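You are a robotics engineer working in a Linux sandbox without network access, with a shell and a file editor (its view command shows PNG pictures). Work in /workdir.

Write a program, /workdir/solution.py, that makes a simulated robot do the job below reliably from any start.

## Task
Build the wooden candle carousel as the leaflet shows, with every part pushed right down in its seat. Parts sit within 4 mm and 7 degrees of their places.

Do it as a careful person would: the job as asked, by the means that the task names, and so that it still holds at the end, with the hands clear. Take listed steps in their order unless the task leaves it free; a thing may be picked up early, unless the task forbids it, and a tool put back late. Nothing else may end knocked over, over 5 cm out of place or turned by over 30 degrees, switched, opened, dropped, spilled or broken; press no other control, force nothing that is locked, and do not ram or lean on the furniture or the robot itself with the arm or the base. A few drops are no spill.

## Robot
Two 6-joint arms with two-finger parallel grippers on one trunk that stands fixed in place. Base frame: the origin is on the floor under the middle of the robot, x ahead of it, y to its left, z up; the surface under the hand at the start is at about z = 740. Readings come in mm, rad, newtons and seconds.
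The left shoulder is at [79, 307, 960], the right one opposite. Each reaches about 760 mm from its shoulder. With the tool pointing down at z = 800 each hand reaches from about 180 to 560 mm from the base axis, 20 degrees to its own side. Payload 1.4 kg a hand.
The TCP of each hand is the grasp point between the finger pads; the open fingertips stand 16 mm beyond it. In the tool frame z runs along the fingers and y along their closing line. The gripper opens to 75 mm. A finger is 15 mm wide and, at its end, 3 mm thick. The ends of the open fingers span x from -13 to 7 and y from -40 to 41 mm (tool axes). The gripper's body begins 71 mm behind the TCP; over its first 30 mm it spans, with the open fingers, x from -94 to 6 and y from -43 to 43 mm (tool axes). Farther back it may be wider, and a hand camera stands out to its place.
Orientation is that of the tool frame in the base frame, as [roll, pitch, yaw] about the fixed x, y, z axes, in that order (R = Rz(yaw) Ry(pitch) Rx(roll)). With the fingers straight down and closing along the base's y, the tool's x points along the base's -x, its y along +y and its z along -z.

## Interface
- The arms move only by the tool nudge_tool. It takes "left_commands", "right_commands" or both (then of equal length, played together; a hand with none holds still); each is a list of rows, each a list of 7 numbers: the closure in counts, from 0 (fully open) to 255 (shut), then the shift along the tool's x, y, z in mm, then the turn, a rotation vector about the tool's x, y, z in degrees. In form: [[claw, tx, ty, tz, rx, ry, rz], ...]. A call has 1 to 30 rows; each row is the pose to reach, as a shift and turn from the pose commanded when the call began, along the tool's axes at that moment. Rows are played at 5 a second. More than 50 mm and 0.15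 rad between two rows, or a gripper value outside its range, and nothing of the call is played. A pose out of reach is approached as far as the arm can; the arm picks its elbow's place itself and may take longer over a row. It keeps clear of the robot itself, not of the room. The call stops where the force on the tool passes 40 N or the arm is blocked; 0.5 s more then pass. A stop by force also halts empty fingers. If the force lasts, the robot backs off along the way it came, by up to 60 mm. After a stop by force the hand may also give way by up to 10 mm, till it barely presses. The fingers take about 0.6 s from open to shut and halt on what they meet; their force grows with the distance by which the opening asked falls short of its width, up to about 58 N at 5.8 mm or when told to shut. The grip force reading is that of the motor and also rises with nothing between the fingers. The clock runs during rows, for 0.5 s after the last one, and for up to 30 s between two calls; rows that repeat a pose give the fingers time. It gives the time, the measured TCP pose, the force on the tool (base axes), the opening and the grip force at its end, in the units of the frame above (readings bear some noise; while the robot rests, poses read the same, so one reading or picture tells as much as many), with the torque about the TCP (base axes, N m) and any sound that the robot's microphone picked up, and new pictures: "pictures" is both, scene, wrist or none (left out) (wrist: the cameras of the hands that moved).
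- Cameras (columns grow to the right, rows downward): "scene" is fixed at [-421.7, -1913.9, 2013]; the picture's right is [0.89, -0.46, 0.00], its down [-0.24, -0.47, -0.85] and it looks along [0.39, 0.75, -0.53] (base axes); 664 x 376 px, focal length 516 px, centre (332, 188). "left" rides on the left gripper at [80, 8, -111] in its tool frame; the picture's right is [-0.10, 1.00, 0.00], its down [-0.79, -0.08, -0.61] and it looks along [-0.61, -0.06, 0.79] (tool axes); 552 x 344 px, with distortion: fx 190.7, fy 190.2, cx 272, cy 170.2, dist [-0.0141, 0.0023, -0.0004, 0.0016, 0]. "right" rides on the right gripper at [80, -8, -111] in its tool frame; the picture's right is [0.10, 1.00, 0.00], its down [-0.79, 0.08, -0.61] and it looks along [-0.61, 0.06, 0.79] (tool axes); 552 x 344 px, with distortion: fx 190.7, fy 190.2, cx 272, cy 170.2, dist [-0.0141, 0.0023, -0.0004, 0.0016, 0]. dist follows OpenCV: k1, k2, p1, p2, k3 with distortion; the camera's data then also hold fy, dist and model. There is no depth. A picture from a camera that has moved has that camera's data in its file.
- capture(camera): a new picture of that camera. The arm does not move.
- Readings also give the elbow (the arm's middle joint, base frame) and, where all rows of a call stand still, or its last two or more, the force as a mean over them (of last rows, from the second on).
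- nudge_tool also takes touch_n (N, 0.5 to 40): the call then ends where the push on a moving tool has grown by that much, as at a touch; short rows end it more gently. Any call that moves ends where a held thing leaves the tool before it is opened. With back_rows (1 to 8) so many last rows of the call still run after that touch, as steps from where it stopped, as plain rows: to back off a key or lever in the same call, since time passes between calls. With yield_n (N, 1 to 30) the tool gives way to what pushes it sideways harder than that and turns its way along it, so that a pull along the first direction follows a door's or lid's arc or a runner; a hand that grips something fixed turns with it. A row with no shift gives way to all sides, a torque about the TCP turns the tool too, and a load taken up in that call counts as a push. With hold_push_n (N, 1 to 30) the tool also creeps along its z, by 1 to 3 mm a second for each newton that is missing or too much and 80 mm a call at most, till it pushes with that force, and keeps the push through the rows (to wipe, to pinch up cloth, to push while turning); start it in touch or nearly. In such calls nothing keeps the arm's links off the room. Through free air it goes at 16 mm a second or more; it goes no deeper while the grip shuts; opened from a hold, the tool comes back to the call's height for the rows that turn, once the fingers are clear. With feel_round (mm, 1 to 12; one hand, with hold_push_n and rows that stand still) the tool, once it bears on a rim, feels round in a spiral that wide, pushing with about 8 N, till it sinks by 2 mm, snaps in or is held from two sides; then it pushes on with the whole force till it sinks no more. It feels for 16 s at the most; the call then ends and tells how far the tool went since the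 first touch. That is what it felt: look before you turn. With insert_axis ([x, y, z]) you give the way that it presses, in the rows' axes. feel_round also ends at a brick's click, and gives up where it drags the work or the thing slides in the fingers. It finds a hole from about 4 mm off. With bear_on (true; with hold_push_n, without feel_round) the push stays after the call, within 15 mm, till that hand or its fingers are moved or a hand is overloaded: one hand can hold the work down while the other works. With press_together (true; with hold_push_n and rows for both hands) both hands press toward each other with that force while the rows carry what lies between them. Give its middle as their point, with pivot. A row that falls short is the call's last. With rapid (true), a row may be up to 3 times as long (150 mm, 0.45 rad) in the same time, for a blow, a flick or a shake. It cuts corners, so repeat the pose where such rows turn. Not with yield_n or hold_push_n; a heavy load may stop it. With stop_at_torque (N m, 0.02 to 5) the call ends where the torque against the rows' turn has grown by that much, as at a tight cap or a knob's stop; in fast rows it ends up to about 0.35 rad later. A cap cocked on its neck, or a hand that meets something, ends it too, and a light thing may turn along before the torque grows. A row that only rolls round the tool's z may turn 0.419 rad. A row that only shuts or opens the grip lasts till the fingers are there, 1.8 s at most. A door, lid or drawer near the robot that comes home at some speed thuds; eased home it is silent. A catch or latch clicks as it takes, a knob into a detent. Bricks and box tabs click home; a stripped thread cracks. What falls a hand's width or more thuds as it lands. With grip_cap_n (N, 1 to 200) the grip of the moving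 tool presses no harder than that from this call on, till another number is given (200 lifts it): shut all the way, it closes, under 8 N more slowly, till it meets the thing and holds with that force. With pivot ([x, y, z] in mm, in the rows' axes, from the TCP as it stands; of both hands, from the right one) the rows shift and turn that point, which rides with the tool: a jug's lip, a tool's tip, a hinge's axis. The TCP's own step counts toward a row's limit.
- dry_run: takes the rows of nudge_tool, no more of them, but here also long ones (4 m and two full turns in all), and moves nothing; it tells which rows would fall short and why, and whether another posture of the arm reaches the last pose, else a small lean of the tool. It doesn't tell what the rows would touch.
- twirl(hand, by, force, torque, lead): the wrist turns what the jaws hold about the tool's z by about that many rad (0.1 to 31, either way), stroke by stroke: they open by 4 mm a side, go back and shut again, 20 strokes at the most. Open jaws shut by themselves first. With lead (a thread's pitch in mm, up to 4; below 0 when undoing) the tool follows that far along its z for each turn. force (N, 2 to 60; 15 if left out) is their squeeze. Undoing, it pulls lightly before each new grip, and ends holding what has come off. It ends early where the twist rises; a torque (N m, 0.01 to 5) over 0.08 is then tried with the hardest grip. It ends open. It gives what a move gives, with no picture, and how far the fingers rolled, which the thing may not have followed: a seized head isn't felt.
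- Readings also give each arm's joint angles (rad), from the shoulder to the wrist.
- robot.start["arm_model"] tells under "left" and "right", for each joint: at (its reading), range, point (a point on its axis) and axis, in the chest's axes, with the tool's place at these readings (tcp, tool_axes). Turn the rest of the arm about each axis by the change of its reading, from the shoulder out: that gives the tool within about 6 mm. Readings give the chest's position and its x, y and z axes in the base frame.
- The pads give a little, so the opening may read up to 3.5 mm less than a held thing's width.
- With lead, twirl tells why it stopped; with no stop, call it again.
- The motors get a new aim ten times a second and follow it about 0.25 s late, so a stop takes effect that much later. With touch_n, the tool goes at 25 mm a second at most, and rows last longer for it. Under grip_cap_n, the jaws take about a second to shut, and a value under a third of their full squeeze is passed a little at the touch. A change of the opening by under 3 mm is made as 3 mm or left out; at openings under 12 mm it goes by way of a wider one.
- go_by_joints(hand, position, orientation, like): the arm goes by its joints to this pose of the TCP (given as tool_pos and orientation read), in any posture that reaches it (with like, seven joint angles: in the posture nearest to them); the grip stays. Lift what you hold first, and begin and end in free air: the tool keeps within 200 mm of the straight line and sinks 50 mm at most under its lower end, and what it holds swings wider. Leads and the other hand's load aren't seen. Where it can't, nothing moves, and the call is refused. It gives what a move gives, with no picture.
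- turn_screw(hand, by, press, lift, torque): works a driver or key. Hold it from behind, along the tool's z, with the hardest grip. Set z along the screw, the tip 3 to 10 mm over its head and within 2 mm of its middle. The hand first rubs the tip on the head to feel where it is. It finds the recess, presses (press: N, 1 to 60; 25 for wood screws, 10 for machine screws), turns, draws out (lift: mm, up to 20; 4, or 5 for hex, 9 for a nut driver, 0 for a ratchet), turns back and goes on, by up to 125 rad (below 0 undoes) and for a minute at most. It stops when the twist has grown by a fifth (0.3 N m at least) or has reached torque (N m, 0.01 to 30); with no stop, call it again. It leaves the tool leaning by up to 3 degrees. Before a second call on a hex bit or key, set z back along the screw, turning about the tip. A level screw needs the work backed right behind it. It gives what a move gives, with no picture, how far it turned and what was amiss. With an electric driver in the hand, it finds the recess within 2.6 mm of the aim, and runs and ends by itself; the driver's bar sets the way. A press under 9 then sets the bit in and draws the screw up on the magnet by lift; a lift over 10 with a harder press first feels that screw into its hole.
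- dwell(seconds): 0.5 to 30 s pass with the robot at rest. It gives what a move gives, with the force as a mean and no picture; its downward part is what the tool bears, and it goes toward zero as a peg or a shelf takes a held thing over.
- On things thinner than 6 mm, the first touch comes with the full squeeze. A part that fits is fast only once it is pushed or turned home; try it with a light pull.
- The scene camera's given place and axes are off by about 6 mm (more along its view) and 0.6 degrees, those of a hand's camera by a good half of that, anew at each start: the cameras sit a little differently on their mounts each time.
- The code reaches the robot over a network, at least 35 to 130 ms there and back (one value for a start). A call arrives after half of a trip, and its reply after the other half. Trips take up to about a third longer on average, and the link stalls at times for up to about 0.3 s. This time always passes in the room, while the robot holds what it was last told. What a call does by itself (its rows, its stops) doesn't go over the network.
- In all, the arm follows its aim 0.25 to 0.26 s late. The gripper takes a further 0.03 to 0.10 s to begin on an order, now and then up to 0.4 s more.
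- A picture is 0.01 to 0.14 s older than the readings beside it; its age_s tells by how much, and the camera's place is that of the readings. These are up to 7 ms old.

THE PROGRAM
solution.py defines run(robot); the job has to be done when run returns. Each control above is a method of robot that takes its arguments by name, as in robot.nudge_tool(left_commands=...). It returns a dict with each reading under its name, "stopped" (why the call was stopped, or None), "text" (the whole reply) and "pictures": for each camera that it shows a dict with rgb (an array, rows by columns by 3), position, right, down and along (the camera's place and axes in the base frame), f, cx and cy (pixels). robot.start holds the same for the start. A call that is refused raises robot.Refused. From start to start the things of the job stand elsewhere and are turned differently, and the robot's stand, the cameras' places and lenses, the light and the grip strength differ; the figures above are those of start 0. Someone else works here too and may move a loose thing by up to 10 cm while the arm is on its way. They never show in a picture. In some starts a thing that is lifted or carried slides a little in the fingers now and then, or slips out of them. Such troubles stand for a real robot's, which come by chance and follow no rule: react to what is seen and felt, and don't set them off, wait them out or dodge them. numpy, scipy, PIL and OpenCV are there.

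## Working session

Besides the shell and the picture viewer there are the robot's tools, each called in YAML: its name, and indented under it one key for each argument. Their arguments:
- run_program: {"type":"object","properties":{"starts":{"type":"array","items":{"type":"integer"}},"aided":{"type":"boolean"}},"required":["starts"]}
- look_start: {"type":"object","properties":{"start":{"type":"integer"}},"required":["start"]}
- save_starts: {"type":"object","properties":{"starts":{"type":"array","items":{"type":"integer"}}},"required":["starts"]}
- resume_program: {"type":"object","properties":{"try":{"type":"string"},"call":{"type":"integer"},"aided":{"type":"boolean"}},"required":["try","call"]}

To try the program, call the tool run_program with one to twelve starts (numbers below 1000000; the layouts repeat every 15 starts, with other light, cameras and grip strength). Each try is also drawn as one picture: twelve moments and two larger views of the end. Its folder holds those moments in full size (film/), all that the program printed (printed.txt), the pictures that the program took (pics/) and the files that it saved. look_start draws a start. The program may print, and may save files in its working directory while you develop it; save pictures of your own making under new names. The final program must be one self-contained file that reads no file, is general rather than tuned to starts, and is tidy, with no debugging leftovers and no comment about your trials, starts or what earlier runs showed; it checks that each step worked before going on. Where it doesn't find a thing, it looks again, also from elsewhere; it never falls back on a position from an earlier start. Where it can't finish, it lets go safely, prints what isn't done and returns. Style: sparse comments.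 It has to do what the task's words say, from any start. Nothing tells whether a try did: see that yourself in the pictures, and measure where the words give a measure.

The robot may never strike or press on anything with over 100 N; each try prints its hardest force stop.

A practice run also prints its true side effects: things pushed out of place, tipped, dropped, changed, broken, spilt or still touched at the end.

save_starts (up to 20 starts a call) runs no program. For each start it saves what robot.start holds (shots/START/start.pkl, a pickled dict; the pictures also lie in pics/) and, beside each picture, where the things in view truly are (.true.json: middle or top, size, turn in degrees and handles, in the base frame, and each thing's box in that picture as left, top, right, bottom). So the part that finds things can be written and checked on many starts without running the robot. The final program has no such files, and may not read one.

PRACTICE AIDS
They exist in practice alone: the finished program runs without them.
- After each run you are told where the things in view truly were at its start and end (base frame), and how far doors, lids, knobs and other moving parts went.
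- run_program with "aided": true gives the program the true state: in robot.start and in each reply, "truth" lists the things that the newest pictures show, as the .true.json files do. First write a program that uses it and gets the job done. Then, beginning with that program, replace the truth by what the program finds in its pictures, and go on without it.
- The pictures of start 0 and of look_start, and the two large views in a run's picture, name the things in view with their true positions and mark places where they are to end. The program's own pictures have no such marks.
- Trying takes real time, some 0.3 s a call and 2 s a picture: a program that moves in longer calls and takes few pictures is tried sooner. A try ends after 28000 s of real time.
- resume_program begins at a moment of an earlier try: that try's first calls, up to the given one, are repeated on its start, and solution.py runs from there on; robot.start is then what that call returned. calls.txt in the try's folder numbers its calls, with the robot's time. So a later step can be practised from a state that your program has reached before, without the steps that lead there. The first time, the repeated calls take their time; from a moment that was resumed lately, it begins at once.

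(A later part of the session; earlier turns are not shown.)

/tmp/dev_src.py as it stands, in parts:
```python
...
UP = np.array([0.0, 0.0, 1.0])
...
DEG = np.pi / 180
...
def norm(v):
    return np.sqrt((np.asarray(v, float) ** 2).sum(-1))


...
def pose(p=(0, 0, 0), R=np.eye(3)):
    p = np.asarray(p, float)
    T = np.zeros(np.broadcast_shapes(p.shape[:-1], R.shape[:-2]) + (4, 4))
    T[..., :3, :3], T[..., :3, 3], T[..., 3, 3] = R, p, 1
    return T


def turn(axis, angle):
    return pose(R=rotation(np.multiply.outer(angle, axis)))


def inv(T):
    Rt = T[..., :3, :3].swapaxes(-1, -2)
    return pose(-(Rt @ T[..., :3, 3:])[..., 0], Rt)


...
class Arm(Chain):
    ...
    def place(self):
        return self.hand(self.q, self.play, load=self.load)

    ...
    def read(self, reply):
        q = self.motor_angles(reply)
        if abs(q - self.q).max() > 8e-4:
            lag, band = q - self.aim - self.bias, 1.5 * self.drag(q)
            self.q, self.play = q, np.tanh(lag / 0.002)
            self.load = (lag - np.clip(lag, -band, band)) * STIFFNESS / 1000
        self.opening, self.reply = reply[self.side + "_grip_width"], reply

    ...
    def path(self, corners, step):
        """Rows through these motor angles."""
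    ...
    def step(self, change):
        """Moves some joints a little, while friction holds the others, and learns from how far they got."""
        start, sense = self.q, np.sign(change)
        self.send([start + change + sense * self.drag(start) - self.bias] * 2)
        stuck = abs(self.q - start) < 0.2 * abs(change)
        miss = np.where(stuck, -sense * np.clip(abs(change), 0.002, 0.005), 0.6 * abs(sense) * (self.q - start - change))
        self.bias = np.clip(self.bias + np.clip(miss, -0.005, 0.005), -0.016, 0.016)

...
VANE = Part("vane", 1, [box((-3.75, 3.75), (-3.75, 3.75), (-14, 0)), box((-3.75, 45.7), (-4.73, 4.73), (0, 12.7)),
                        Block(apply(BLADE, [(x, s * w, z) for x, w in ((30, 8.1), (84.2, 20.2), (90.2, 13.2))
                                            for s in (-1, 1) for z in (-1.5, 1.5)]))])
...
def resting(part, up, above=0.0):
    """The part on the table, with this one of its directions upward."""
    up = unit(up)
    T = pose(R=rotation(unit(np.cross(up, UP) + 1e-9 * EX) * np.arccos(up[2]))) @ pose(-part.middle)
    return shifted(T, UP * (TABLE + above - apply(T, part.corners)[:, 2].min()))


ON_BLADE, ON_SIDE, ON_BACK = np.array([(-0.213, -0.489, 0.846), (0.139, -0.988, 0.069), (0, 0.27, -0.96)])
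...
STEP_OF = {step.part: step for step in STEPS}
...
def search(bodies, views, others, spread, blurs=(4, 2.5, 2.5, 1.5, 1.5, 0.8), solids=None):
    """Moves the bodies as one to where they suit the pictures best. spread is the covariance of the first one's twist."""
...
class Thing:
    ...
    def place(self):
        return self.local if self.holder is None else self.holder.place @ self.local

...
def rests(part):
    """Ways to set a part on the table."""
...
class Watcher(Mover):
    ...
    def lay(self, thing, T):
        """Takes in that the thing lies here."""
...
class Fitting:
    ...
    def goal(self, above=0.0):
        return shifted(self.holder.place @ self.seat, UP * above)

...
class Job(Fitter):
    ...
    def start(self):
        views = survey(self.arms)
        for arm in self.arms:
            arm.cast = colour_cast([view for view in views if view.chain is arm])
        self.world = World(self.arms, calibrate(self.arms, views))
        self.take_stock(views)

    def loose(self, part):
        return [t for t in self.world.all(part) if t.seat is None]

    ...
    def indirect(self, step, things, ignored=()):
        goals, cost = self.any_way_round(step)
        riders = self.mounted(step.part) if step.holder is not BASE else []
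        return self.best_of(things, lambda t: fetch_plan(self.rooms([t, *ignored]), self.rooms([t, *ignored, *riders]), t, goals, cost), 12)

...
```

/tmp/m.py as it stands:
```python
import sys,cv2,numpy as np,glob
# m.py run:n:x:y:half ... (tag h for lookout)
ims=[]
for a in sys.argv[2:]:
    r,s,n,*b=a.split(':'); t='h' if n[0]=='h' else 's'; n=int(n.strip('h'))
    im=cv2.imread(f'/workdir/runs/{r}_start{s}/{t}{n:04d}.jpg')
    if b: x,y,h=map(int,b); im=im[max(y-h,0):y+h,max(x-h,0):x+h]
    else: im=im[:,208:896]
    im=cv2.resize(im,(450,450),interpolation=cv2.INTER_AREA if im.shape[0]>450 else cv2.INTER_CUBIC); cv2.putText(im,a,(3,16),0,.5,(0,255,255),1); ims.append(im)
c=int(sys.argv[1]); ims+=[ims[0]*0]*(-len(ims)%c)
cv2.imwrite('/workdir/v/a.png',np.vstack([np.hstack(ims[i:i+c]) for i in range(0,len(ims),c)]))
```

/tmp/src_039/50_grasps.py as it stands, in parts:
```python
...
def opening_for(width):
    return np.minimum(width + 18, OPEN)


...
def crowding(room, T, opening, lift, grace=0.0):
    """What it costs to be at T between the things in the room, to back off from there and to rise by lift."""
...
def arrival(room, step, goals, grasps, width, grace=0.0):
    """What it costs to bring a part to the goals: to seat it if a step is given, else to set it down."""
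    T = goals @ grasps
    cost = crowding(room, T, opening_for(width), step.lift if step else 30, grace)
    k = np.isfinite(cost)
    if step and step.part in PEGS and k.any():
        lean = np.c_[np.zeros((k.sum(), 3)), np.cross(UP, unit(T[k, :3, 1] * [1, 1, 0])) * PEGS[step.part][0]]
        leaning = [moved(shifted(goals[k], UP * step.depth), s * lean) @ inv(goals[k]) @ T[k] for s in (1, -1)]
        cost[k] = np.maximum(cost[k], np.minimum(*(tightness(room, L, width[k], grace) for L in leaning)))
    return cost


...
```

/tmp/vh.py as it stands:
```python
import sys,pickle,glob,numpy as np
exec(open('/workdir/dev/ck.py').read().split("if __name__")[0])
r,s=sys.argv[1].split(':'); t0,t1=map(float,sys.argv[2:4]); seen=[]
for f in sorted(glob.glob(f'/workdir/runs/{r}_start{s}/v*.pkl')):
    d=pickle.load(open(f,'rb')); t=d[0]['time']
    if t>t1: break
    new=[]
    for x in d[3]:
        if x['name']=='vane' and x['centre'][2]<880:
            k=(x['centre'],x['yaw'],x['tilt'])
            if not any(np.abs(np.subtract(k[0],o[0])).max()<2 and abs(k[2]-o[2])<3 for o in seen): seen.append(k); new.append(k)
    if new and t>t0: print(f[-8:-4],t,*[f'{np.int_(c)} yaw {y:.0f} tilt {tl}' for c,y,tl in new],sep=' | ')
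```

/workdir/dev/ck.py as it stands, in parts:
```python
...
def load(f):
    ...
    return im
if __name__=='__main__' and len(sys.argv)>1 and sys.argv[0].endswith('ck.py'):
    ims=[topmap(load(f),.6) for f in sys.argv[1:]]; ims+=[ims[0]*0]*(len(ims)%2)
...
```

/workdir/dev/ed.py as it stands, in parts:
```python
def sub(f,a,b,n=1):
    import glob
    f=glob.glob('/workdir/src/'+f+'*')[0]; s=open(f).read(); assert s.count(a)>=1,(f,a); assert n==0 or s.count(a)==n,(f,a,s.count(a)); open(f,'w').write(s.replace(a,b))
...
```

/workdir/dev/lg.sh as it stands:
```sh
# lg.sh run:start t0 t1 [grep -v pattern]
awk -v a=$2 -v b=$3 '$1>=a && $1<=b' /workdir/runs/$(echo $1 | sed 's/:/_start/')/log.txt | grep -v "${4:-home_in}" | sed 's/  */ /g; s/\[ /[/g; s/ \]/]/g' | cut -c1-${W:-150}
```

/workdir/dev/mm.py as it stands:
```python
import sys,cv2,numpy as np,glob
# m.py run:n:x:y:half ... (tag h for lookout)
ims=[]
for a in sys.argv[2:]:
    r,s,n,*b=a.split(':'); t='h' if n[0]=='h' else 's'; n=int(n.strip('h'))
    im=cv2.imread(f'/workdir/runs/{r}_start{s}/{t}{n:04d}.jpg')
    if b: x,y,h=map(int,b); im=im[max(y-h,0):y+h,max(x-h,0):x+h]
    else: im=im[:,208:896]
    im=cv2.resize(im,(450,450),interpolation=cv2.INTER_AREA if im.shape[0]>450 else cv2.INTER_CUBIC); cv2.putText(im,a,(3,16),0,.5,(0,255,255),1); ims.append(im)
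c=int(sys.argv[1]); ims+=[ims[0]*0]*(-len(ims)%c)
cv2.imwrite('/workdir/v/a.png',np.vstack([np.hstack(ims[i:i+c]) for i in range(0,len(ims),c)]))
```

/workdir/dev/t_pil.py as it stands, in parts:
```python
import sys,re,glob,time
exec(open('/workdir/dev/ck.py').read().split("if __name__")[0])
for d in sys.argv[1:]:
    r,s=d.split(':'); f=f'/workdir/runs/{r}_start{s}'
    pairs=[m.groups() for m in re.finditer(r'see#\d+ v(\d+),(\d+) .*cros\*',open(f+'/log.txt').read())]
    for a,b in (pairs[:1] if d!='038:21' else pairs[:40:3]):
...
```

```bash
cd /workdir && export OMP_NUM_THREADS=1 OPENBLAS_NUM_THREADS=1 && cat > dev/t_drop.py <<'EOF'
import sys,re,glob
exec(open('/workdir/dev/ck.py').read().split("if __name__")[0])
rows=[]
for f in sorted(glob.glob('/workdir/runs/03[4-9]_start*')+glob.glob('/workdir/runs/04*_start*')):
    if not os.path.exists(f+'/log.txt'): continue
    L=open(f+'/log.txt').read().split('\n')
    for i,l in enumerate(L):
        if 'set down vane' not in l: continue
        sees=[re.search(r'see#\d+ v(\d+)',m) and (int(re.search(r'see#\d+ v(\d+)',m).group(1)),m) for m in L[i+1:i+12]]
        sees=[s for s in sees if s]
        if len(sees)<2 or 'vane*' not in sees[0][1] or 'vane*' in sees[1][1]: continue
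        try:
            j=load(f'{f}/v{sees[0][0]:04d}.pkl'); t=[t for t in j.world.things if isinstance(t.holder,Arm)][0]
            tr=pickle.load(open(f'{f}/v{sees[1][0]:04d}.pkl','rb'))[3]
        except Exception as e: continue
        p=np.array(re.search(r'\[(.*)\]',l).group(1).split(),float); up=t.place[2,:3]
        c=min((x for x in tr if x['name']=='vane'),key=lambda x:norm(np.subtract(x['centre'][:2],p[:2])),default=None)
        G=inv(t.local)
        if c: rows.append((np.arctan2(up[1],up[2])/DEG%360,up[0],p[2],c['tilt'],G[:3,3].round(),abs(G[:3,1]).argmax(),f[-11:],l.split()[0]))
rows.sort(key=lambda r:r[0])
import collections
ok=[r for r in rows if 322<r[0]<338 and r[1]>-.35]
print('plain',len(ok),collections.Counter(r[3]//6*6 for r in ok))
for r in rows:
    if not any(r is o for o in ok): print(f'a {r[0]:4.0f} px {r[1]:5.2f} z {r[2]:.0f} -> tilt {r[3]}  at {r[4]} close {"xyz"[r[5]]} {r[6]} {r[7]}')
EOF
python3 dev/t_drop.py | cat; python3 - <<'EOF'
import json,glob
for n in range(15):
    import pickle
    for f in glob.glob(f'/workdir/runs/03[6-9]_start*/start.pkl'):
        if int(f.split('start')[1].split('/')[0])%15==n:
            d=pickle.load(open(f,'rb')); print(n,[x['tilt'] for x in d.get('truth',[]) if x['name']=='vane']); break
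EOF
```

```text
plain 89 Counter({30: 84, 24: 1, 162: 1, 36: 1, 84: 1, 0: 1})
a    2 px  0.05 z 756 -> tilt 32  at [22.  0.  7.] close y /034_start4 979.3
a    3 px -0.12 z 756 -> tilt 32  at [11. -0.  9.] close y /034_start7 1387.6
a    4 px -0.10 z 756 -> tilt 32  at [20.  1. 12.] close y /034_start1 1438.7
a   30 px -0.57 z 806 -> tilt 165  at [ 0.  6. -9.] close x 039_start35 1848.0
a   30 px -0.57 z 798 -> tilt 32  at [-0. 10. -7.] close x 039_start32 2149.3
a   75 px -0.19 z 775 -> tilt 165  at [  1.   1. -12.] close x 039_start32 1931.8
a  121 px -0.20 z 775 -> tilt 165  at [20.  9.  1.] close z /037_start6 2260.6
a  239 px -0.20 z 780 -> tilt 165  at [  0.   0. -19.] close y 039_start32 1801.8
a  240 px -0.20 z 780 -> tilt 133  at [ -2.   1. -16.] close y 039_start35 2112.8
a  240 px -0.19 z 784 -> tilt 133  at [  3.   0. -16.] close y 039_start35 1994.1
a  240 px -0.21 z 780 -> tilt 133  at [ -4.   0. -16.] close y 039_start35 1793.8
a  240 px -0.20 z 780 -> tilt 165  at [  3.  -0. -13.] close y 039_start32 1970.7
a  240 px -0.20 z 780 -> tilt 165  at [ -5.   2. -17.] close y 038_start27 1731.4
a  240 px -0.20 z 780 -> tilt 165  at [  4.   0. -14.] close y 039_start32 1835.8
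a  240 px -0.20 z 780 -> tilt 133  at [  3.  -2. -14.] close y 039_start35 1897.7
a  240 px -0.19 z 780 -> tilt 86  at [ -0.  -3. -20.] close x 039_start42 1946.8
a  240 px -0.19 z 780 -> tilt 133  at [ -1.   0. -18.] close y 039_start32 2012.2
a  240 px -0.18 z 784 -> tilt 133  at [  3.  -0. -17.] close y 039_start35 1943.3
a  240 px -0.20 z 780 -> tilt 86  at [ -0.  -2. -20.] close x 038_start23 1714.2
a  240 px -0.20 z 780 -> tilt 165  at [ -1.   0. -15.] close y 039_start32 1756.3
a  240 px -0.20 z 780 -> tilt 32  at [  0.   1. -22.] close x 038_start27 1789.3
a  241 px -0.20 z 780 -> tilt 133  at [ -0.  -0. -15.] close y 039_start32 1875.2
a  270 px -0.19 z 775 -> tilt 86  at [ 27. -10.   7.] close z 038_start23 892.0
a  275 px  0.14 z 747 -> tilt 86  at [73. -6.  4.] close z /034_start4 1702.0
a  290 px  0.90 z 757 -> tilt 32  at [35.  0. 20.] close y 036_start12 977.3
a  295 px  0.00 z 754 -> tilt 86  at [ 15. -10.   6.] close z /034_start4 1758.0
a  295 px -0.01 z 754 -> tilt 86  at [73. -9.  2.] close z /034_start7 1589.3
a  295 px -0.01 z 754 -> tilt 86  at [ 17. -10.   6.] close z /034_start7 1849.5
a  296 px -0.00 z 754 -> tilt 86  at [ 21. -11.   6.] close z /034_start7 1882.2
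a  296 px -0.01 z 754 -> tilt 86  at [73. -9.  2.] close z /034_start4 1521.8
a  296 px -0.00 z 754 -> tilt 86  at [ 29. -13.   7.] close z /034_start8 919.3
a  296 px -0.00 z 754 -> tilt 86  at [ 17. -13.   6.] close z /034_start7 1533.4
a  299 px -0.21 z 768 -> tilt 32  at [  0. -14.   7.] close z 036_start13 1752.9
a  300 px -0.58 z 799 -> tilt 86  at [70. -7.  3.] close z 039_start36 2249.1
a  300 px -0.19 z 765 -> tilt 32  at [ 15. -11.   6.] close z 038_start27 980.1
a  310 px -0.11 z 755 -> tilt 32  at [ 21. -12.   6.] close z /034_start8 1346.7
a  311 px -0.11 z 755 -> tilt 32  at [ 16. -12.   6.] close z /034_start7 1491.8
a  314 px -0.19 z 758 -> tilt 32  at [ 18. -12.   6.] close z 036_start14 1748.4
a  314 px -0.20 z 758 -> tilt 32  at [ 20. -11.   6.] close z 038_start18 1510.3
a  314 px -0.20 z 758 -> tilt 32  at [ 22. -10.   6.] close z /036_start9 1855.8
a  315 px -0.19 z 758 -> tilt 32  at [26. -9.  6.] close z 036_start10 1460.6
a  315 px -0.19 z 758 -> tilt 32  at [ 19. -12.   6.] close z /037_start9 1722.0
a  315 px -0.20 z 762 -> tilt 32  at [ 24. -11.   6.] close z 039_start39 1911.4
a  315 px -0.19 z 766 -> tilt 32  at [ 25. -12.   6.] close z /037_start6 1575.6
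a  315 px -0.20 z 758 -> tilt 32  at [ 19. -13.   6.] close z 038_start19 1617.7
a  315 px -0.19 z 758 -> tilt 32  at [ 15. -11.   6.] close z 036_start12 1639.3
a  315 px -0.20 z 758 -> tilt 40  at [ 21. -14.   7.] close z 038_start24 1697.0
a  315 px -0.19 z 758 -> tilt 32  at [ 19. -12.   6.] close z 038_start27 1193.0
a  315 px -0.20 z 758 -> tilt 32  at [ 21. -11.   7.] close z 036_start12 1179.3
a  315 px -0.19 z 762 -> tilt 32  at [ 21. -11.   6.] close z /037_start3 1519.7
a  315 px -0.19 z 758 -> tilt 32  at [ 14. -10.   6.] close z 038_start22 1691.9
a  315 px -0.20 z 758 -> tilt 32  at [ 22. -12.   6.] close z /036_start2 1388.8
a  315 px -0.20 z 762 -> tilt 40  at [ 16. -11.   6.] close z 037_start14 1553.0
a  315 px -0.18 z 758 -> tilt 40  at [ 22. -13.   6.] close z 038_start23 1287.9
a  315 px -0.20 z 762 -> tilt 32  at [ 16. -12.   6.] close z 037_start12 1550.5
a  315 px -0.20 z 766 -> tilt 32  at [ 28. -11.   6.] close z 038_start23 1531.1
a  315 px -0.19 z 758 -> tilt 32  at [ 26. -12.   7.] close z 038_start25 1548.4
a  315 px -0.19 z 758 -> tilt 40  at [ 23. -10.   6.] close z 038_start24 1550.4
a  315 px -0.20 z 758 -> tilt 32  at [ 28. -16.   6.] close z 038_start17 1476.7
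a  315 px -0.20 z 758 -> tilt 40  at [ 32. -13.   6.] close z 039_start36 1630.5
a  315 px -0.20 z 758 -> tilt 32  at [20. -9.  6.] close z 036_start14 1803.1
a  315 px -0.19 z 758 -> tilt 32  at [ 23. -11.   7.] close z 037_start12 1334.2
a  315 px -0.19 z 758 -> tilt 32  at [ 19. -13.   7.] close z 039_start34 1723.8
a  315 px -0.20 z 758 -> tilt 40  at [ 22. -11.   6.] close z 039_start29 1371.8
a  315 px -0.20 z 762 -> tilt 32  at [ 23. -12.   6.] close z 038_start22 1477.6
a  315 px -0.18 z 758 -> tilt 32  at [ 14. -12.   6.] close z 039_start37 1649.1
a  315 px -0.19 z 758 -> tilt 40  at [ 20. -12.   6.] close z /036_start8 1393.3
a  315 px -0.19 z 758 -> tilt 32  at [ 19. -10.   6.] close z /037_start9 2070.3
a  315 px -0.20 z 758 -> tilt 32  at [ 16. -13.   6.] close z 039_start39 1803.1
a  315 px -0.21 z 758 -> tilt 32  at [ 16. -12.   6.] close z 038_start27 1385.4
a  315 px -0.20 z 758 -> tilt 32  at [ 19. -11.   6.] close z 038_start23 1750.3
a  315 px -0.19 z 758 -> tilt 32  at [ 20. -12.   6.] close z 039_start32 1428.4
a  315 px -0.21 z 762 -> tilt 32  at [ 17. -12.   6.] close z 036_start12 1535.4
a  315 px -0.20 z 758 -> tilt 32  at [ 18. -16.   6.] close z 039_start37 1436.8
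a  315 px -0.19 z 758 -> tilt 32  at [ 25. -11.   6.] close z 037_start14 1688.8
a  315 px -0.20 z 758 -> tilt 32  at [ 15. -11.   7.] close z 039_start36 2290.2
a  315 px -0.20 z 758 -> tilt 32  at [ 24. -11.   6.] close z 039_start29 1852.0
a  345 px -0.20 z 764 -> tilt 32  at [ 8. -0. -4.] close y /036_start6 1876.9
a  345 px -0.20 z 760 -> tilt 32  at [13.  0.  5.] close y 036_start12 1379.2
a  345 px -0.19 z 760 -> tilt 32  at [21. -0.  5.] close y 036_start13 1563.4
a  345 px -0.20 z 757 -> tilt 32  at [ 8. -1.  6.] close y /036_start9 1933.2
a  360 px -0.20 z 761 -> tilt 3  at [14.  1.  5.] close y /037_start7 1485.0
a  360 px -0.20 z 761 -> tilt 32  at [22.  0. 10.] close y /036_start2 1486.7
0 [0, 0, 32, 32, 32, 30]
1 [0, 32, 23, 0, 32, 32]
2 [8, 32, 32, 32, 32, 86]
3 [32, 3, 32, 32, 8, 86]
4 [32, 33, 32, 0, 86, 31]
5 [32, 32, 0, 0, 6, 32]
6 [32, 32, 32, 32, 3, 86]
7 [32, 32, 32, 32, 86, 86]
8 [32, 68, 32, 32, 86, 1]
9 [32, 32, 86, 32, 86, 17]
10 [32, 32, 32, 0, 32, 86]
11 [32, 32, 0, 32, 0, 73]
12 [44, 32, 71, 32, 86, 86]
13 [32, 0, 32, 32, 32, 0]
14 [32, 32, 32, 32, 86, 86]
```

```bash
cd /workdir && export OMP_NUM_THREADS=1 OPENBLAS_NUM_THREADS=1 && grep "## ck" runs/039_start35/log.txt | awk '$1>1740 && $1<1830' ; cat > dev/t_flip.py <<'EOF'
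import sys,time
exec(open('/workdir/dev/ck.py').read().split("if __name__")[0])
def ang(up): return round(np.arctan2(up[1],up[2])/DEG%360), round(up[0],2)
if len(sys.argv)>2:
    for let_go,lying,c in rests(VANE)[1::3]: print(ang(let_go[2,:3]),'->',ang(lying[2,:3]),round(c,1))
j=load(sys.argv[1]); v=j.loose(VANE)[0]; step=STEP_OF[VANE]; rng=np.random.default_rng(1)
for n in range(16):
    up=[ON_BACK,(0,.72,-.69)][n%2]
    j.lay(v,pose([rng.uniform(280,420),rng.uniform(-580,-520),0])@turn(UP,rng.uniform(0,6.3))@resting(VANE,up))
    t=time.time(); p,_=j.indirect(step,[v])
    if not p.arm: print('none'); continue
    G=p.grasp; print(ang(v.place[2,:3]),'yaw',round(np.arctan2(*v.place[1::-1,0])/DEG),'->',ang(p.goal[2,:3]),'=>',ang(p.lying[2,:3]),'close',"xyz"[abs(G[:3,1]).argmax()],G[:3,3].round(),'c',round(p.cost,1),'z',round(p.goal[2,3]),round(time.time()-t,1))
EOF
python3 dev/t_flip.py runs/039_start35/ck$(grep "## ck" runs/039_start35/log.txt | awk '$1>1760 && $1<1770 {printf "%03d",$4; exit}').pkl 1 | cat
```

```text
1755.3 ## ck 30 cpu 224 real 3425 rss 238 350
1765.5 ## ck 31 cpu 227 real 3441 rss 216 350
1768.8 ## ck 32 cpu 227 real 3444 rss 167 350
1813.1 ## ck 33 cpu 235 real 3510 rss 263 350
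1816.6 ## ck 34 cpu 235 real 3513 rss 167 350
(0, np.float64(-0.2)) -> (330, np.float64(-0.21)) 3.7
(0, np.float64(-0.57)) -> (330, np.float64(-0.21)) 10.0
(15, np.float64(-0.2)) -> (330, np.float64(-0.21)) 5.3
(15, np.float64(-0.57)) -> (330, np.float64(-0.21)) 11.1
(30, np.float64(-0.2)) -> (330, np.float64(-0.21)) 6.5
(30, np.float64(-0.57)) -> (330, np.float64(-0.21)) 12.1
(45, np.float64(-0.2)) -> (91, np.float64(0.15)) 26.2
(45, np.float64(-0.57)) -> (93, np.float64(0.14)) 32.0
(60, np.float64(-0.2)) -> (90, np.float64(0.15)) 26.4
(60, np.float64(-0.57)) -> (90, np.float64(0.15)) 31.9
(75, np.float64(-0.2)) -> (124, np.float64(0.04)) 32.1
(75, np.float64(-0.57)) -> (103, np.float64(0.11)) 33.9
(90, np.float64(-0.2)) -> (134, np.float64(0.0)) 33.2
(90, np.float64(-0.57)) -> (134, np.float64(0.0)) 38.8
(105, np.float64(-0.2)) -> (134, np.float64(0.0)) 32.2
(105, np.float64(-0.57)) -> (134, np.float64(0.0)) 37.9
(120, np.float64(-0.2)) -> (134, np.float64(-0.0)) 30.8
(120, np.float64(-0.57)) -> (134, np.float64(0.0)) 37.0
(135, np.float64(-0.2)) -> (134, np.float64(0.0)) 29.1
(135, np.float64(-0.57)) -> (164, np.float64(0.0)) 36.5
(150, np.float64(-0.2)) -> (164, np.float64(0.0)) 28.0
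(150, np.float64(-0.57)) -> (164, np.float64(0.0)) 35.4
(165, np.float64(-0.2)) -> (164, np.float64(0.0)) 29.6
(165, np.float64(-0.57)) -> (164, np.float64(-0.0)) 36.6
(180, np.float64(-0.2)) -> (164, np.float64(-0.0)) 31.4
(180, np.float64(-0.57)) -> (164, np.float64(-0.0)) 37.6
(195, np.float64(-0.2)) -> (164, np.float64(-0.0)) 33.0
(195, np.float64(-0.57)) -> (164, np.float64(-0.0)) 38.6
(210, np.float64(-0.2)) -> (164, np.float64(0.0)) 34.1
(210, np.float64(-0.57)) -> (164, np.float64(0.0)) 39.5
(225, np.float64(-0.2)) -> (164, np.float64(-0.0)) 34.6
(225, np.float64(-0.57)) -> (164, np.float64(0.0)) 40.0
(240, np.float64(-0.2)) -> (274, np.float64(0.14)) 17.3
(240, np.float64(-0.57)) -> (274, np.float64(0.14)) 22.7
(255, np.float64(-0.2)) -> (274, np.float64(0.14)) 17.0
(255, np.float64(-0.57)) -> (274, np.float64(0.14)) 22.5
(270, np.float64(-0.2)) -> (274, np.float64(0.14)) 16.2
(270, np.float64(-0.57)) -> (274, np.float64(0.14)) 21.8
(285, np.float64(-0.2)) -> (274, np.float64(0.14)) 14.9
(285, np.float64(-0.57)) -> (296, np.float64(-0.0)) 16.8
(300, np.float64(-0.2)) -> (330, np.float64(-0.21)) 4.0
(300, np.float64(-0.57)) -> (330, np.float64(-0.21)) 10.3
(315, np.float64(-0.2)) -> (330, np.float64(-0.21)) 2.0
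(315, np.float64(-0.57)) -> (330, np.float64(-0.21)) 9.2
(330, np.float64(-0.2)) -> (330, np.float64(-0.21)) 1.0
(330, np.float64(-0.57)) -> (330, np.float64(-0.21)) 8.0
(345, np.float64(-0.2)) -> (330, np.float64(-0.21)) 1.9
(345, np.float64(-0.57)) -> (330, np.float64(-0.21)) 9.1
(164, np.float64(0.0)) yaw 52 -> (255, np.float64(-0.2)) => (274, np.float64(0.14)) close y [ -3.   0. -14.] c 31.6 z 778 2.6
none
none
(134, np.float64(0.0)) yaw -166 -> (30, np.float64(-0.57)) => (330, np.float64(-0.21)) close x [ 0.  7. -9.] c 20.2 z 806 2.6
(164, np.float64(0.0)) yaw 109 -> (240, np.float64(-0.2)) => (274, np.float64(0.14)) close y [  0.   0. -14.] c 31.3 z 780 1.7
(134, np.float64(0.0)) yaw 146 -> (150, np.float64(-0.2)) => (164, np.float64(0.0)) close x [  0.   9. -18.] c 43.0 z 766 1.8
(164, np.float64(0.0)) yaw -89 -> (240, np.float64(-0.2)) => (274, np.float64(0.14)) close x [  0.  -2. -20.] c 32.0 z 780 1.8
(134, np.float64(0.0)) yaw -6 -> (240, np.float64(-0.2)) => (274, np.float64(0.14)) close y [ -0.   0. -17.] c 32.6 z 780 1.5
none
(134, np.float64(0.0)) yaw -10 -> (240, np.float64(-0.2)) => (274, np.float64(0.14)) close y [  1.   0. -17.] c 34.9 z 780 1.5
(164, np.float64(0.0)) yaw -135 -> (240, np.float64(-0.2)) => (274, np.float64(0.14)) close y [  1.   0. -14.] c 31.8 z 780 1.6
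(134, np.float64(0.0)) yaw -29 -> (240, np.float64(-0.2)) => (274, np.float64(0.14)) close y [ -6.   0. -18.] c 32.5 z 780 1.9
(164, np.float64(0.0)) yaw 166 -> (240, np.float64(-0.2)) => (274, np.float64(0.14)) close y [  0.   0. -14.] c 31.7 z 780 1.6
(134, np.float64(0.0)) yaw -52 -> (30, np.float64(-0.57)) => (330, np.float64(-0.21)) close x [ 0.  7. -9.] c 20.8 z 806 2.0
(164, np.float64(0.0)) yaw -57 -> (240, np.float64(-0.2)) => (274, np.float64(0.14)) close x [  0.  -2. -20.] c 31.7 z 780 1.6
(134, np.float64(0.0)) yaw -88 -> (30, np.float64(-0.57)) => (330, np.float64(-0.21)) close x [ 0.  7. -9.] c 20.5 z 806 2.8
```

```bash
cd /workdir && export OMP_NUM_THREADS=1 OPENBLAS_NUM_THREADS=1 && sed -n 125,190p src/50_grasps.py && cat > /tmp/e2.py <<'EOF'
exec(open('/workdir/dev/ed.py').read())
sub('50','''    cost = crowding(room, T, opening_for(width), step.lift if step else 30, grace)
''','''    cost = crowding(room, T, opening_for(width), step.lift if step else 30, grace)
    cost[(goals[:, 2, 2] < 0.1) & (abs(T[:, 2, 1]) > 0.6)] = np.inf  # the lower finger would keep it from toppling
''')
EOF
python3 /tmp/e2.py; sed -i 's/round(up\[0\],2)/float(round(up[0],2))/; s/print(.none.)/print("none",ang(v.place[2,:3]),round(np.arctan2(*v.place[1::-1,0])\/DEG),v.middle.round(),[len(Grasps(VANE).at(r,v.place,False,RISE)[0]) for r in j.rooms([v])])/; s/range(16)/range(24)/' dev/t_flip.py; python3 dev/t_flip.py runs/039_start35/ck031.pkl | cat
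```

```text
@functools.cache
class Grasps:
    """All grasps of a part, as tool poses in its frame."""

    def __init__(self, part):
        exact, rough = grasp_families(part)
        self.part = part
        self.poses, self.cost = (np.concatenate(c) for c in zip(*exact, *rough))
        self.exact = np.arange(len(self.cost)) < sum(len(cost) for _, cost in exact)
        self.width, self.held = np.full(len(self.cost), np.nan), self.poses.copy()

    def squeeze(self, k):
        """Centres the jaws on the part, measures their width and rules out grasps that bear badly."""
        points = np.r_[self.part.surface, self.part.edges[:, :3]].astype(np.float32)
        k = k[np.isnan(self.width[k])]
        for some in np.array_split(np.sort(k), len(k) // 64 + 1) if len(k) else ():
            G = self.poses[some]
            x, y, z = np.moveaxis(apply(inv(G), near_box(points, G[:, :3, 3], 60)), -1, 0)
            outside = np.max([x - 6.5, z - 16, 0.8 * (np.minimum(-5 + 0.57 * (z - 16), -13 + 0.95 * (z - 2)) - x)], 0)
            pad = (outside < -2) & (z > -18)
            firm, touched = (np.stack([np.where(on, s * y, -99).max(1) for s in (1, -1)], -1) for on in (pad, outside < 1.2))
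            bearing = np.stack([pad & (s * y > firm[:, j, None] - 0.8) for j, s in enumerate((1, -1))])
            low, high = (np.stack([np.where(bearing, s * u, -99).max(2) * s for u in (x, z)], -1) for s in (-1, 1))
            askew = norm(np.maximum(low.max(0) - high.min(0), 0))
            G, width = G @ pose(np.outer(firm @ [0.5, -0.5], EY)), firm.sum(1)
            good = ((touched - firm).max(1) < 1.8) & (width > 2) & (width < OPEN - 10) & (askew < np.minimum(0.3 * width + 1, 6))
            if self.part is HUB:
                good &= ((width < 20) | (width > 57)) & ((touched - firm).max(1) < 0.6)
                self.exact[some] &= width > 17.6
            good &= least_gap(BODY, G, coarse(self.part, 5)) > 6
            for depth in (0, -12, -24):
                good[good] = least_gap(FINGER, G[good] @ pose([0, 0, depth]), coarse(self.part, 2.5),
                                       opening_for(width[good])) > 2.5
            if self.part is VANE:
                good &= width < 19
                beside = np.concatenate(apply(inv(VANE_HOLES[0]) @ VANE_HOLES[1::4], coarse(VANE, 2.5)))
                self.exact[some] &= np.min([least_gap(FINGER, T, beside, opening_for(width)) for T in (G, G @ BACK)], 0) > 1.5
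            self.poses[some], self.width[some], self.cost[some] = G, width, np.where(good, self.cost[some], np.inf)
            for j in some[good]:
                self.held[j] = inv(squared(self.part, inv(self.poses[j])))

    def at(self, room, place, exact, lift):
        """The grasps with which the arm can take the part from this place, and their costs."""
        T = place @ self.poses
        cost = np.where((self.exact | (not exact)) & (room.fingertips(T, 20) > 0), self.cost, np.inf)
        cost[np.isfinite(cost)] += stretch(room.arm, T[np.isfinite(cost)], 0.03)
        k = cheapest(cost, 1500, 1.5)
        self.squeeze(k)
        least = 17.6 if self.part is HUB and lift else 0  # the ball will turn the hub, but not carry it
        k = k[np.isfinite(self.cost[k]) & (self.exact[k] | (not exact)) & (self.width[k] > least)][:700]
        cost = cost[k] + crowding(room.around(place[:3, 3], 380), place @ self.poses[k], opening_for(self.width[k]), lift)
        return k[np.isfinite(cost)], cost[np.isfinite(cost)]

    def pairs(self, room, k, cost, goals, goal_cost, step):
        """The costs of bringing the part to each goal with each of these grasps."""
        rough = cost[:, None] + goal_cost + stretch(room.arm, goals @ self.held[k, None], 0.1 if step else 0.04)
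        total, tried = np.full(rough.shape, np.inf), cheapest(rough.ravel(), 4000, 1.2)
        for some in np.split(tried, range(800, len(tried), 800)):
            i, j = np.divmod(some[np.argsort(some % len(goals))], len(goals))
            total[i, j] = rough[i, j] + arrival(room, step, goals[j], self.held[k[i]], self.width[k[i]])
            if np.isfinite(total).sum() > 60:
                break
        return total
(164, 0.0) yaw 52 -> (240, -0.2) => (274, 0.14) close x [  0.  -5. -21.] c 32.2 z 780 4.9
none (134, 0.0) 153 [ 413. -561.  751.] [0, 0]
none (164, 0.0) -162 [ 396. -555.  751.] [0, 0]
(134, 0.0) yaw -166 -> (30, -0.57) => (330, -0.21) close x [ 0.  7. -9.] c 21.0 z 806 2.3
(164, 0.0) yaw 109 -> (240, -0.2) => (274, 0.14) close x [  0.  -3. -20.] c 32.0 z 780 1.8
(134, 0.0) yaw 146 -> (75, -0.2) => (90, 0.15) close x [  0.   7. -11.] c 41.6 z 775 1.8
(164, 0.0) yaw -89 -> (240, -0.2) => (274, 0.14) close x [  0.  -2. -20.] c 32.5 z 780 2.7
(134, 0.0) yaw -6 -> (240, -0.2) => (274, 0.14) close x [  0.  -1. -20.] c 36.3 z 784 2.3
none (164, 0.0) -165 [ 415. -537.  751.] [0, 0]
(134, 0.0) yaw -10 -> (240, -0.2) => (274, 0.14) close x [  0.  -1. -20.] c 34.3 z 780 2.2
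(164, 0.0) yaw -135 -> (240, -0.2) => (274, 0.14) close x [  0.   1. -20.] c 37.4 z 788 4.5
(134, 0.0) yaw -29 -> (150, -0.2) => (164, -0.0) close x [  0.   5. -18.] c 42.8 z 766 3.2
(164, 0.0) yaw 166 -> (240, -0.2) => (274, 0.14) close x [  0.  -0. -20.] c 33.6 z 780 4.8
(134, 0.0) yaw -52 -> (30, -0.57) => (330, -0.21) close x [ 0.  7. -9.] c 32.6 z 806 3.0
(164, 0.0) yaw -57 -> (240, -0.2) => (274, 0.14) close x [  0.  -2. -20.] c 31.8 z 780 2.5
(134, 0.0) yaw -88 -> (30, -0.57) => (330, -0.21) close x [ 0.  7. -9.] c 21.1 z 806 2.1
(164, 0.0) yaw -113 -> (240, -0.2) => (274, 0.14) close x [  0.  -2. -20.] c 32.7 z 780 3.7
(134, 0.0) yaw -70 -> (30, -0.57) => (330, -0.21) close x [ 0.  7. -9.] c 22.0 z 806 2.2
(164, 0.0) yaw -51 -> (255, -0.2) => (274, 0.14) close x [  0.  -3. -20.] c 32.1 z 778 1.5
none (134, 0.0) 170 [ 401. -527.  751.] [0, 0]
(164, 0.0) yaw -127 -> (240, -0.2) => (274, 0.14) close x [  0.  -0. -20.] c 33.5 z 780 4.9
(134, 0.0) yaw 102 -> (240, -0.2) => (274, 0.14) close x [  0.  -1. -20.] c 34.3 z 780 2.3
(164, 0.0) yaw -69 -> (240, -0.2) => (274, 0.14) close x [  0.  -2. -20.] c 32.4 z 780 1.7
none (134, 0.0) 174 [ 415. -571.  751.] [0, 0]
```

```bash
cd /workdir && export OMP_NUM_THREADS=1 OPENBLAS_NUM_THREADS=1 && W=150 sh dev/lg.sh 039:35 1330 1378 'home_in\|homed\|  seen\|## ck\|lookout\|sunk\|resync\|direct\|spun\|fetch'; echo; W=150 sh dev/lg.sh 039:32 1380 1655 'home_in\|homed\|  seen\|## ck\|lookout\|sunk\|resync\|direct\|spun\|fetch\|eased\|pressed\|entered\|released\|hub\|pushed'; python3 /tmp/vh.py 039:32 0 1630 | cat
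```

```text
1337.0 see#146 v255 boar 0.50 vane 0.53 vane 0.52
1339.2 see#147 v256 boar 0.47 vane 0.43 vane 0.55
1339.2 look for vane [428.2 -561.4 768.1]
1348.5 see#148 v257 vane 0.71
1348.5 TROUBLE Trouble('a thing had to be looked for')
1350.4 grasp vane right c2.9 w9 at [11. 0. 16.] tilt 37->36 from [448. -479. 765.] to [345. -134. 927.]
1354.5 see#149 v258 boar 0.47 vane 0.39 vane 0.43 vane 0.47 vane 0.40
1356.9 see#150 v259 boar 0.52 vane 0.39 vane 0.37 vane 0.44 vane 0.42
1370.6 at grasp [1.6 -0.9 1.6 0.5 -1. 0.1]
1372.7 width 9.0 of 9.5
1374.3 see#151 v260 vane* 0.69
1374.3 in hand [1.4 -0.2 1.2 -0. -1.6 0.4] 9.0
1374.3 seat vane [344.8 -134.2 927.5] 0.2

1399.8 grasp vane right c6.5 w16 at [18. -12. 7.] tilt 15->46 from [409. -429. 746.] to [344. -364. 758.]
1416.1 see#166 v291 boar 0.59 vane 0.72
1417.7 see#167 v292 boar 0.62 vane 0.83
1424.5 at grasp [0.4 -0.3 0.3 0.3 0. 0.1]
1426.9 width 12.2 of 16.1
1428.4 see#168 v293 vane* 0.71
1428.4 in hand [2.2 -0.3 -0.5 1.6 15.6 0.5] 12.2
1428.4 set down vane [344.3 -364.4 758.5] -2.9
1432.6 see#169 v294 boar 0.65 vane* 0.72
1441.3 see#170 v295 boar 0.53 vane 0.61
1441.3 grasp vane right c2.2 w9 at [18. 0. 16.] tilt 51->29 from [336. -364. 753.] to [473. -84. 928.]
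1452.6 see#171 v296 boar 0.68 vane 0.79
1454.4 see#172 v297 boar 0.54 vane 0.78
1464.1 at grasp [0.2 0.4 1. 0.3 0.3 -0.2]
1466.5 width 9.0 of 9.5
1468.0 see#173 v298 vane* 0.83
1468.0 in hand [0.1 0. 0.8 0.4 0.6 -0.3] 9.0
1468.0 seat vane [473. -84.5 928.1] 0.6
1507.0 grasp vane right c4.3 w16 at [20. -6. 13.] tilt 21->19 from [575. -475. 754.] to [396. -363. 754.]
1524.3 see#180 v310 boar 0.83 vane 0.62 vane 0.62
1526.4 see#181 v311 boar 0.86 vane 0.67 vane 0.56
1538.9 at grasp [0.8 -0.2 -0.4 -0.1 -0.4 -0.1]
1541.1 width 15.1 of 15.7
1542.7 see#182 v312 vane* 0.65
1542.7 in hand [2.4 -0.6 0.1 1.2 -0.8 -0.9] 15.1
1542.7 set down vane [395.8 -362.9 754.5] -4.0
1547.3 see#183 v313 boar 0.64 vane* 0.66
1555.5 see#184 v314 boar 0.51 vane 0.76
1567.6 at grasp [0.6 0.3 0.7 0.2 -0.2 0.1]
1570.6 width 14.2 of 13.8
1572.6 REPLY ['stopped in row 6 (right hand): the held thing left the tool; the commanded pose is now the measured one']
1600.8 at grasp [-0.3 0.1 -0.2 1.1 -0.2 0.9]
1603.5 width 15.8 of 13.8
1611.2 grasp vane right c1.6 w9 at [18. 0. 16.] tilt 51->29 from [390. -363. 754.] to [475. -108. 927.]
1624.0 see#191 v321 boar 0.59 vane 0.71
1626.2 see#192 v322 boar 0.63 vane 0.03
1626.2 look for vane [348.3 -372. 746.1]
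1626.2 found 0 0.53 [426. -268.3 769.2]
1635.2 see#193 v323 vane 0.00
1635.2 found 1 0.57 [422.3 -266.2 768.8]
1635.2 see#194 v323 
1635.2 TROUBLE Trouble('a thing had to be looked for')
1638.9 grasp vane right c6.0 w16 at [25. -8. 14.] tilt 28->45 from [453. -236. 765.] to [386. -191. 754.]
1650.3 see#195 v324 boar 0.75 base 0.70 vane 0.35 pill 0.75 cand 0.69
1650.3 look for vane [431.2 -273.6 771.8]
1650.3 found 0 0.57 [496.3 -274.4 748.3]
0029 | 116.8 | [ 475 -290  769] yaw -160 tilt 8 | [ 389 -294  747] yaw 65 tilt 32 | [ 658 -291  747] yaw 109 tilt 32 | [ 546 -496  747] yaw -148 tilt 32 | [ 634 -429  747] yaw -99 tilt 32 | [ 373 -418  751] yaw 165 tilt 86
0249 | 1194.3 | [ 390 -293  780] yaw 66 tilt 32
0263 | 1272.9 | [ 473 -292  802] yaw -159 tilt 7
0277 | 1349.5 | [ 658 -292  779] yaw 110 tilt 32
0293 | 1428.4 | [ 372 -425  783] yaw -179 tilt 90
0294 | 1432.6 | [ 292 -352  861] yaw -150 tilt 46
0295 | 1441.3 | [ 305 -384  747] yaw -148 tilt 32
0298 | 1468.0 | [ 306 -384  779] yaw -147 tilt 32
0312 | 1542.7 | [ 547 -495  781] yaw -148 tilt 35
0313 | 1547.3 | [ 346 -356  871] yaw -168 tilt 33
0314 | 1555.5 | [ 353 -368  747] yaw -171 tilt 32
0322 | 1626.2 | [ 330 -285  751] yaw -175 tilt 165
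```

```bash
cd /workdir && export OMP_NUM_THREADS=1 OPENBLAS_NUM_THREADS=1 && python3 dev/mm.py 3 039:35:146 039:35:147 039:35:148 039:35:149 039:35:150 039:35:151 && W=150 sh dev/lg.sh 039:35 1320 1340 'home_in\|homed\|  seen\|## ck\|lookout\|sunk\|resync'
```

```text
1322.7 see#145 v253,254 base 0.56 hub 0.50 vane 0.63
1322.7 released [0.7 -0.5 0.4] [-2.1 1.6 0.9] Fz -3.1 w 26.8
1322.7 direct right c3.1 w9 at [11. 0. 16.] tilt 38->36 from [416. -516. 766.] to [345. -134. 928.]
1322.7 grasp vane right c3.1 w9 at [11. 0. 16.] tilt 38->36 from [416. -516. 766.] to [345. -134. 928.]
1337.0 see#146 v255 boar 0.50 vane 0.53 vane 0.52
1339.2 see#147 v256 boar 0.47 vane 0.43 vane 0.55
1339.2 look for vane [428.2 -561.4 768.1]
```

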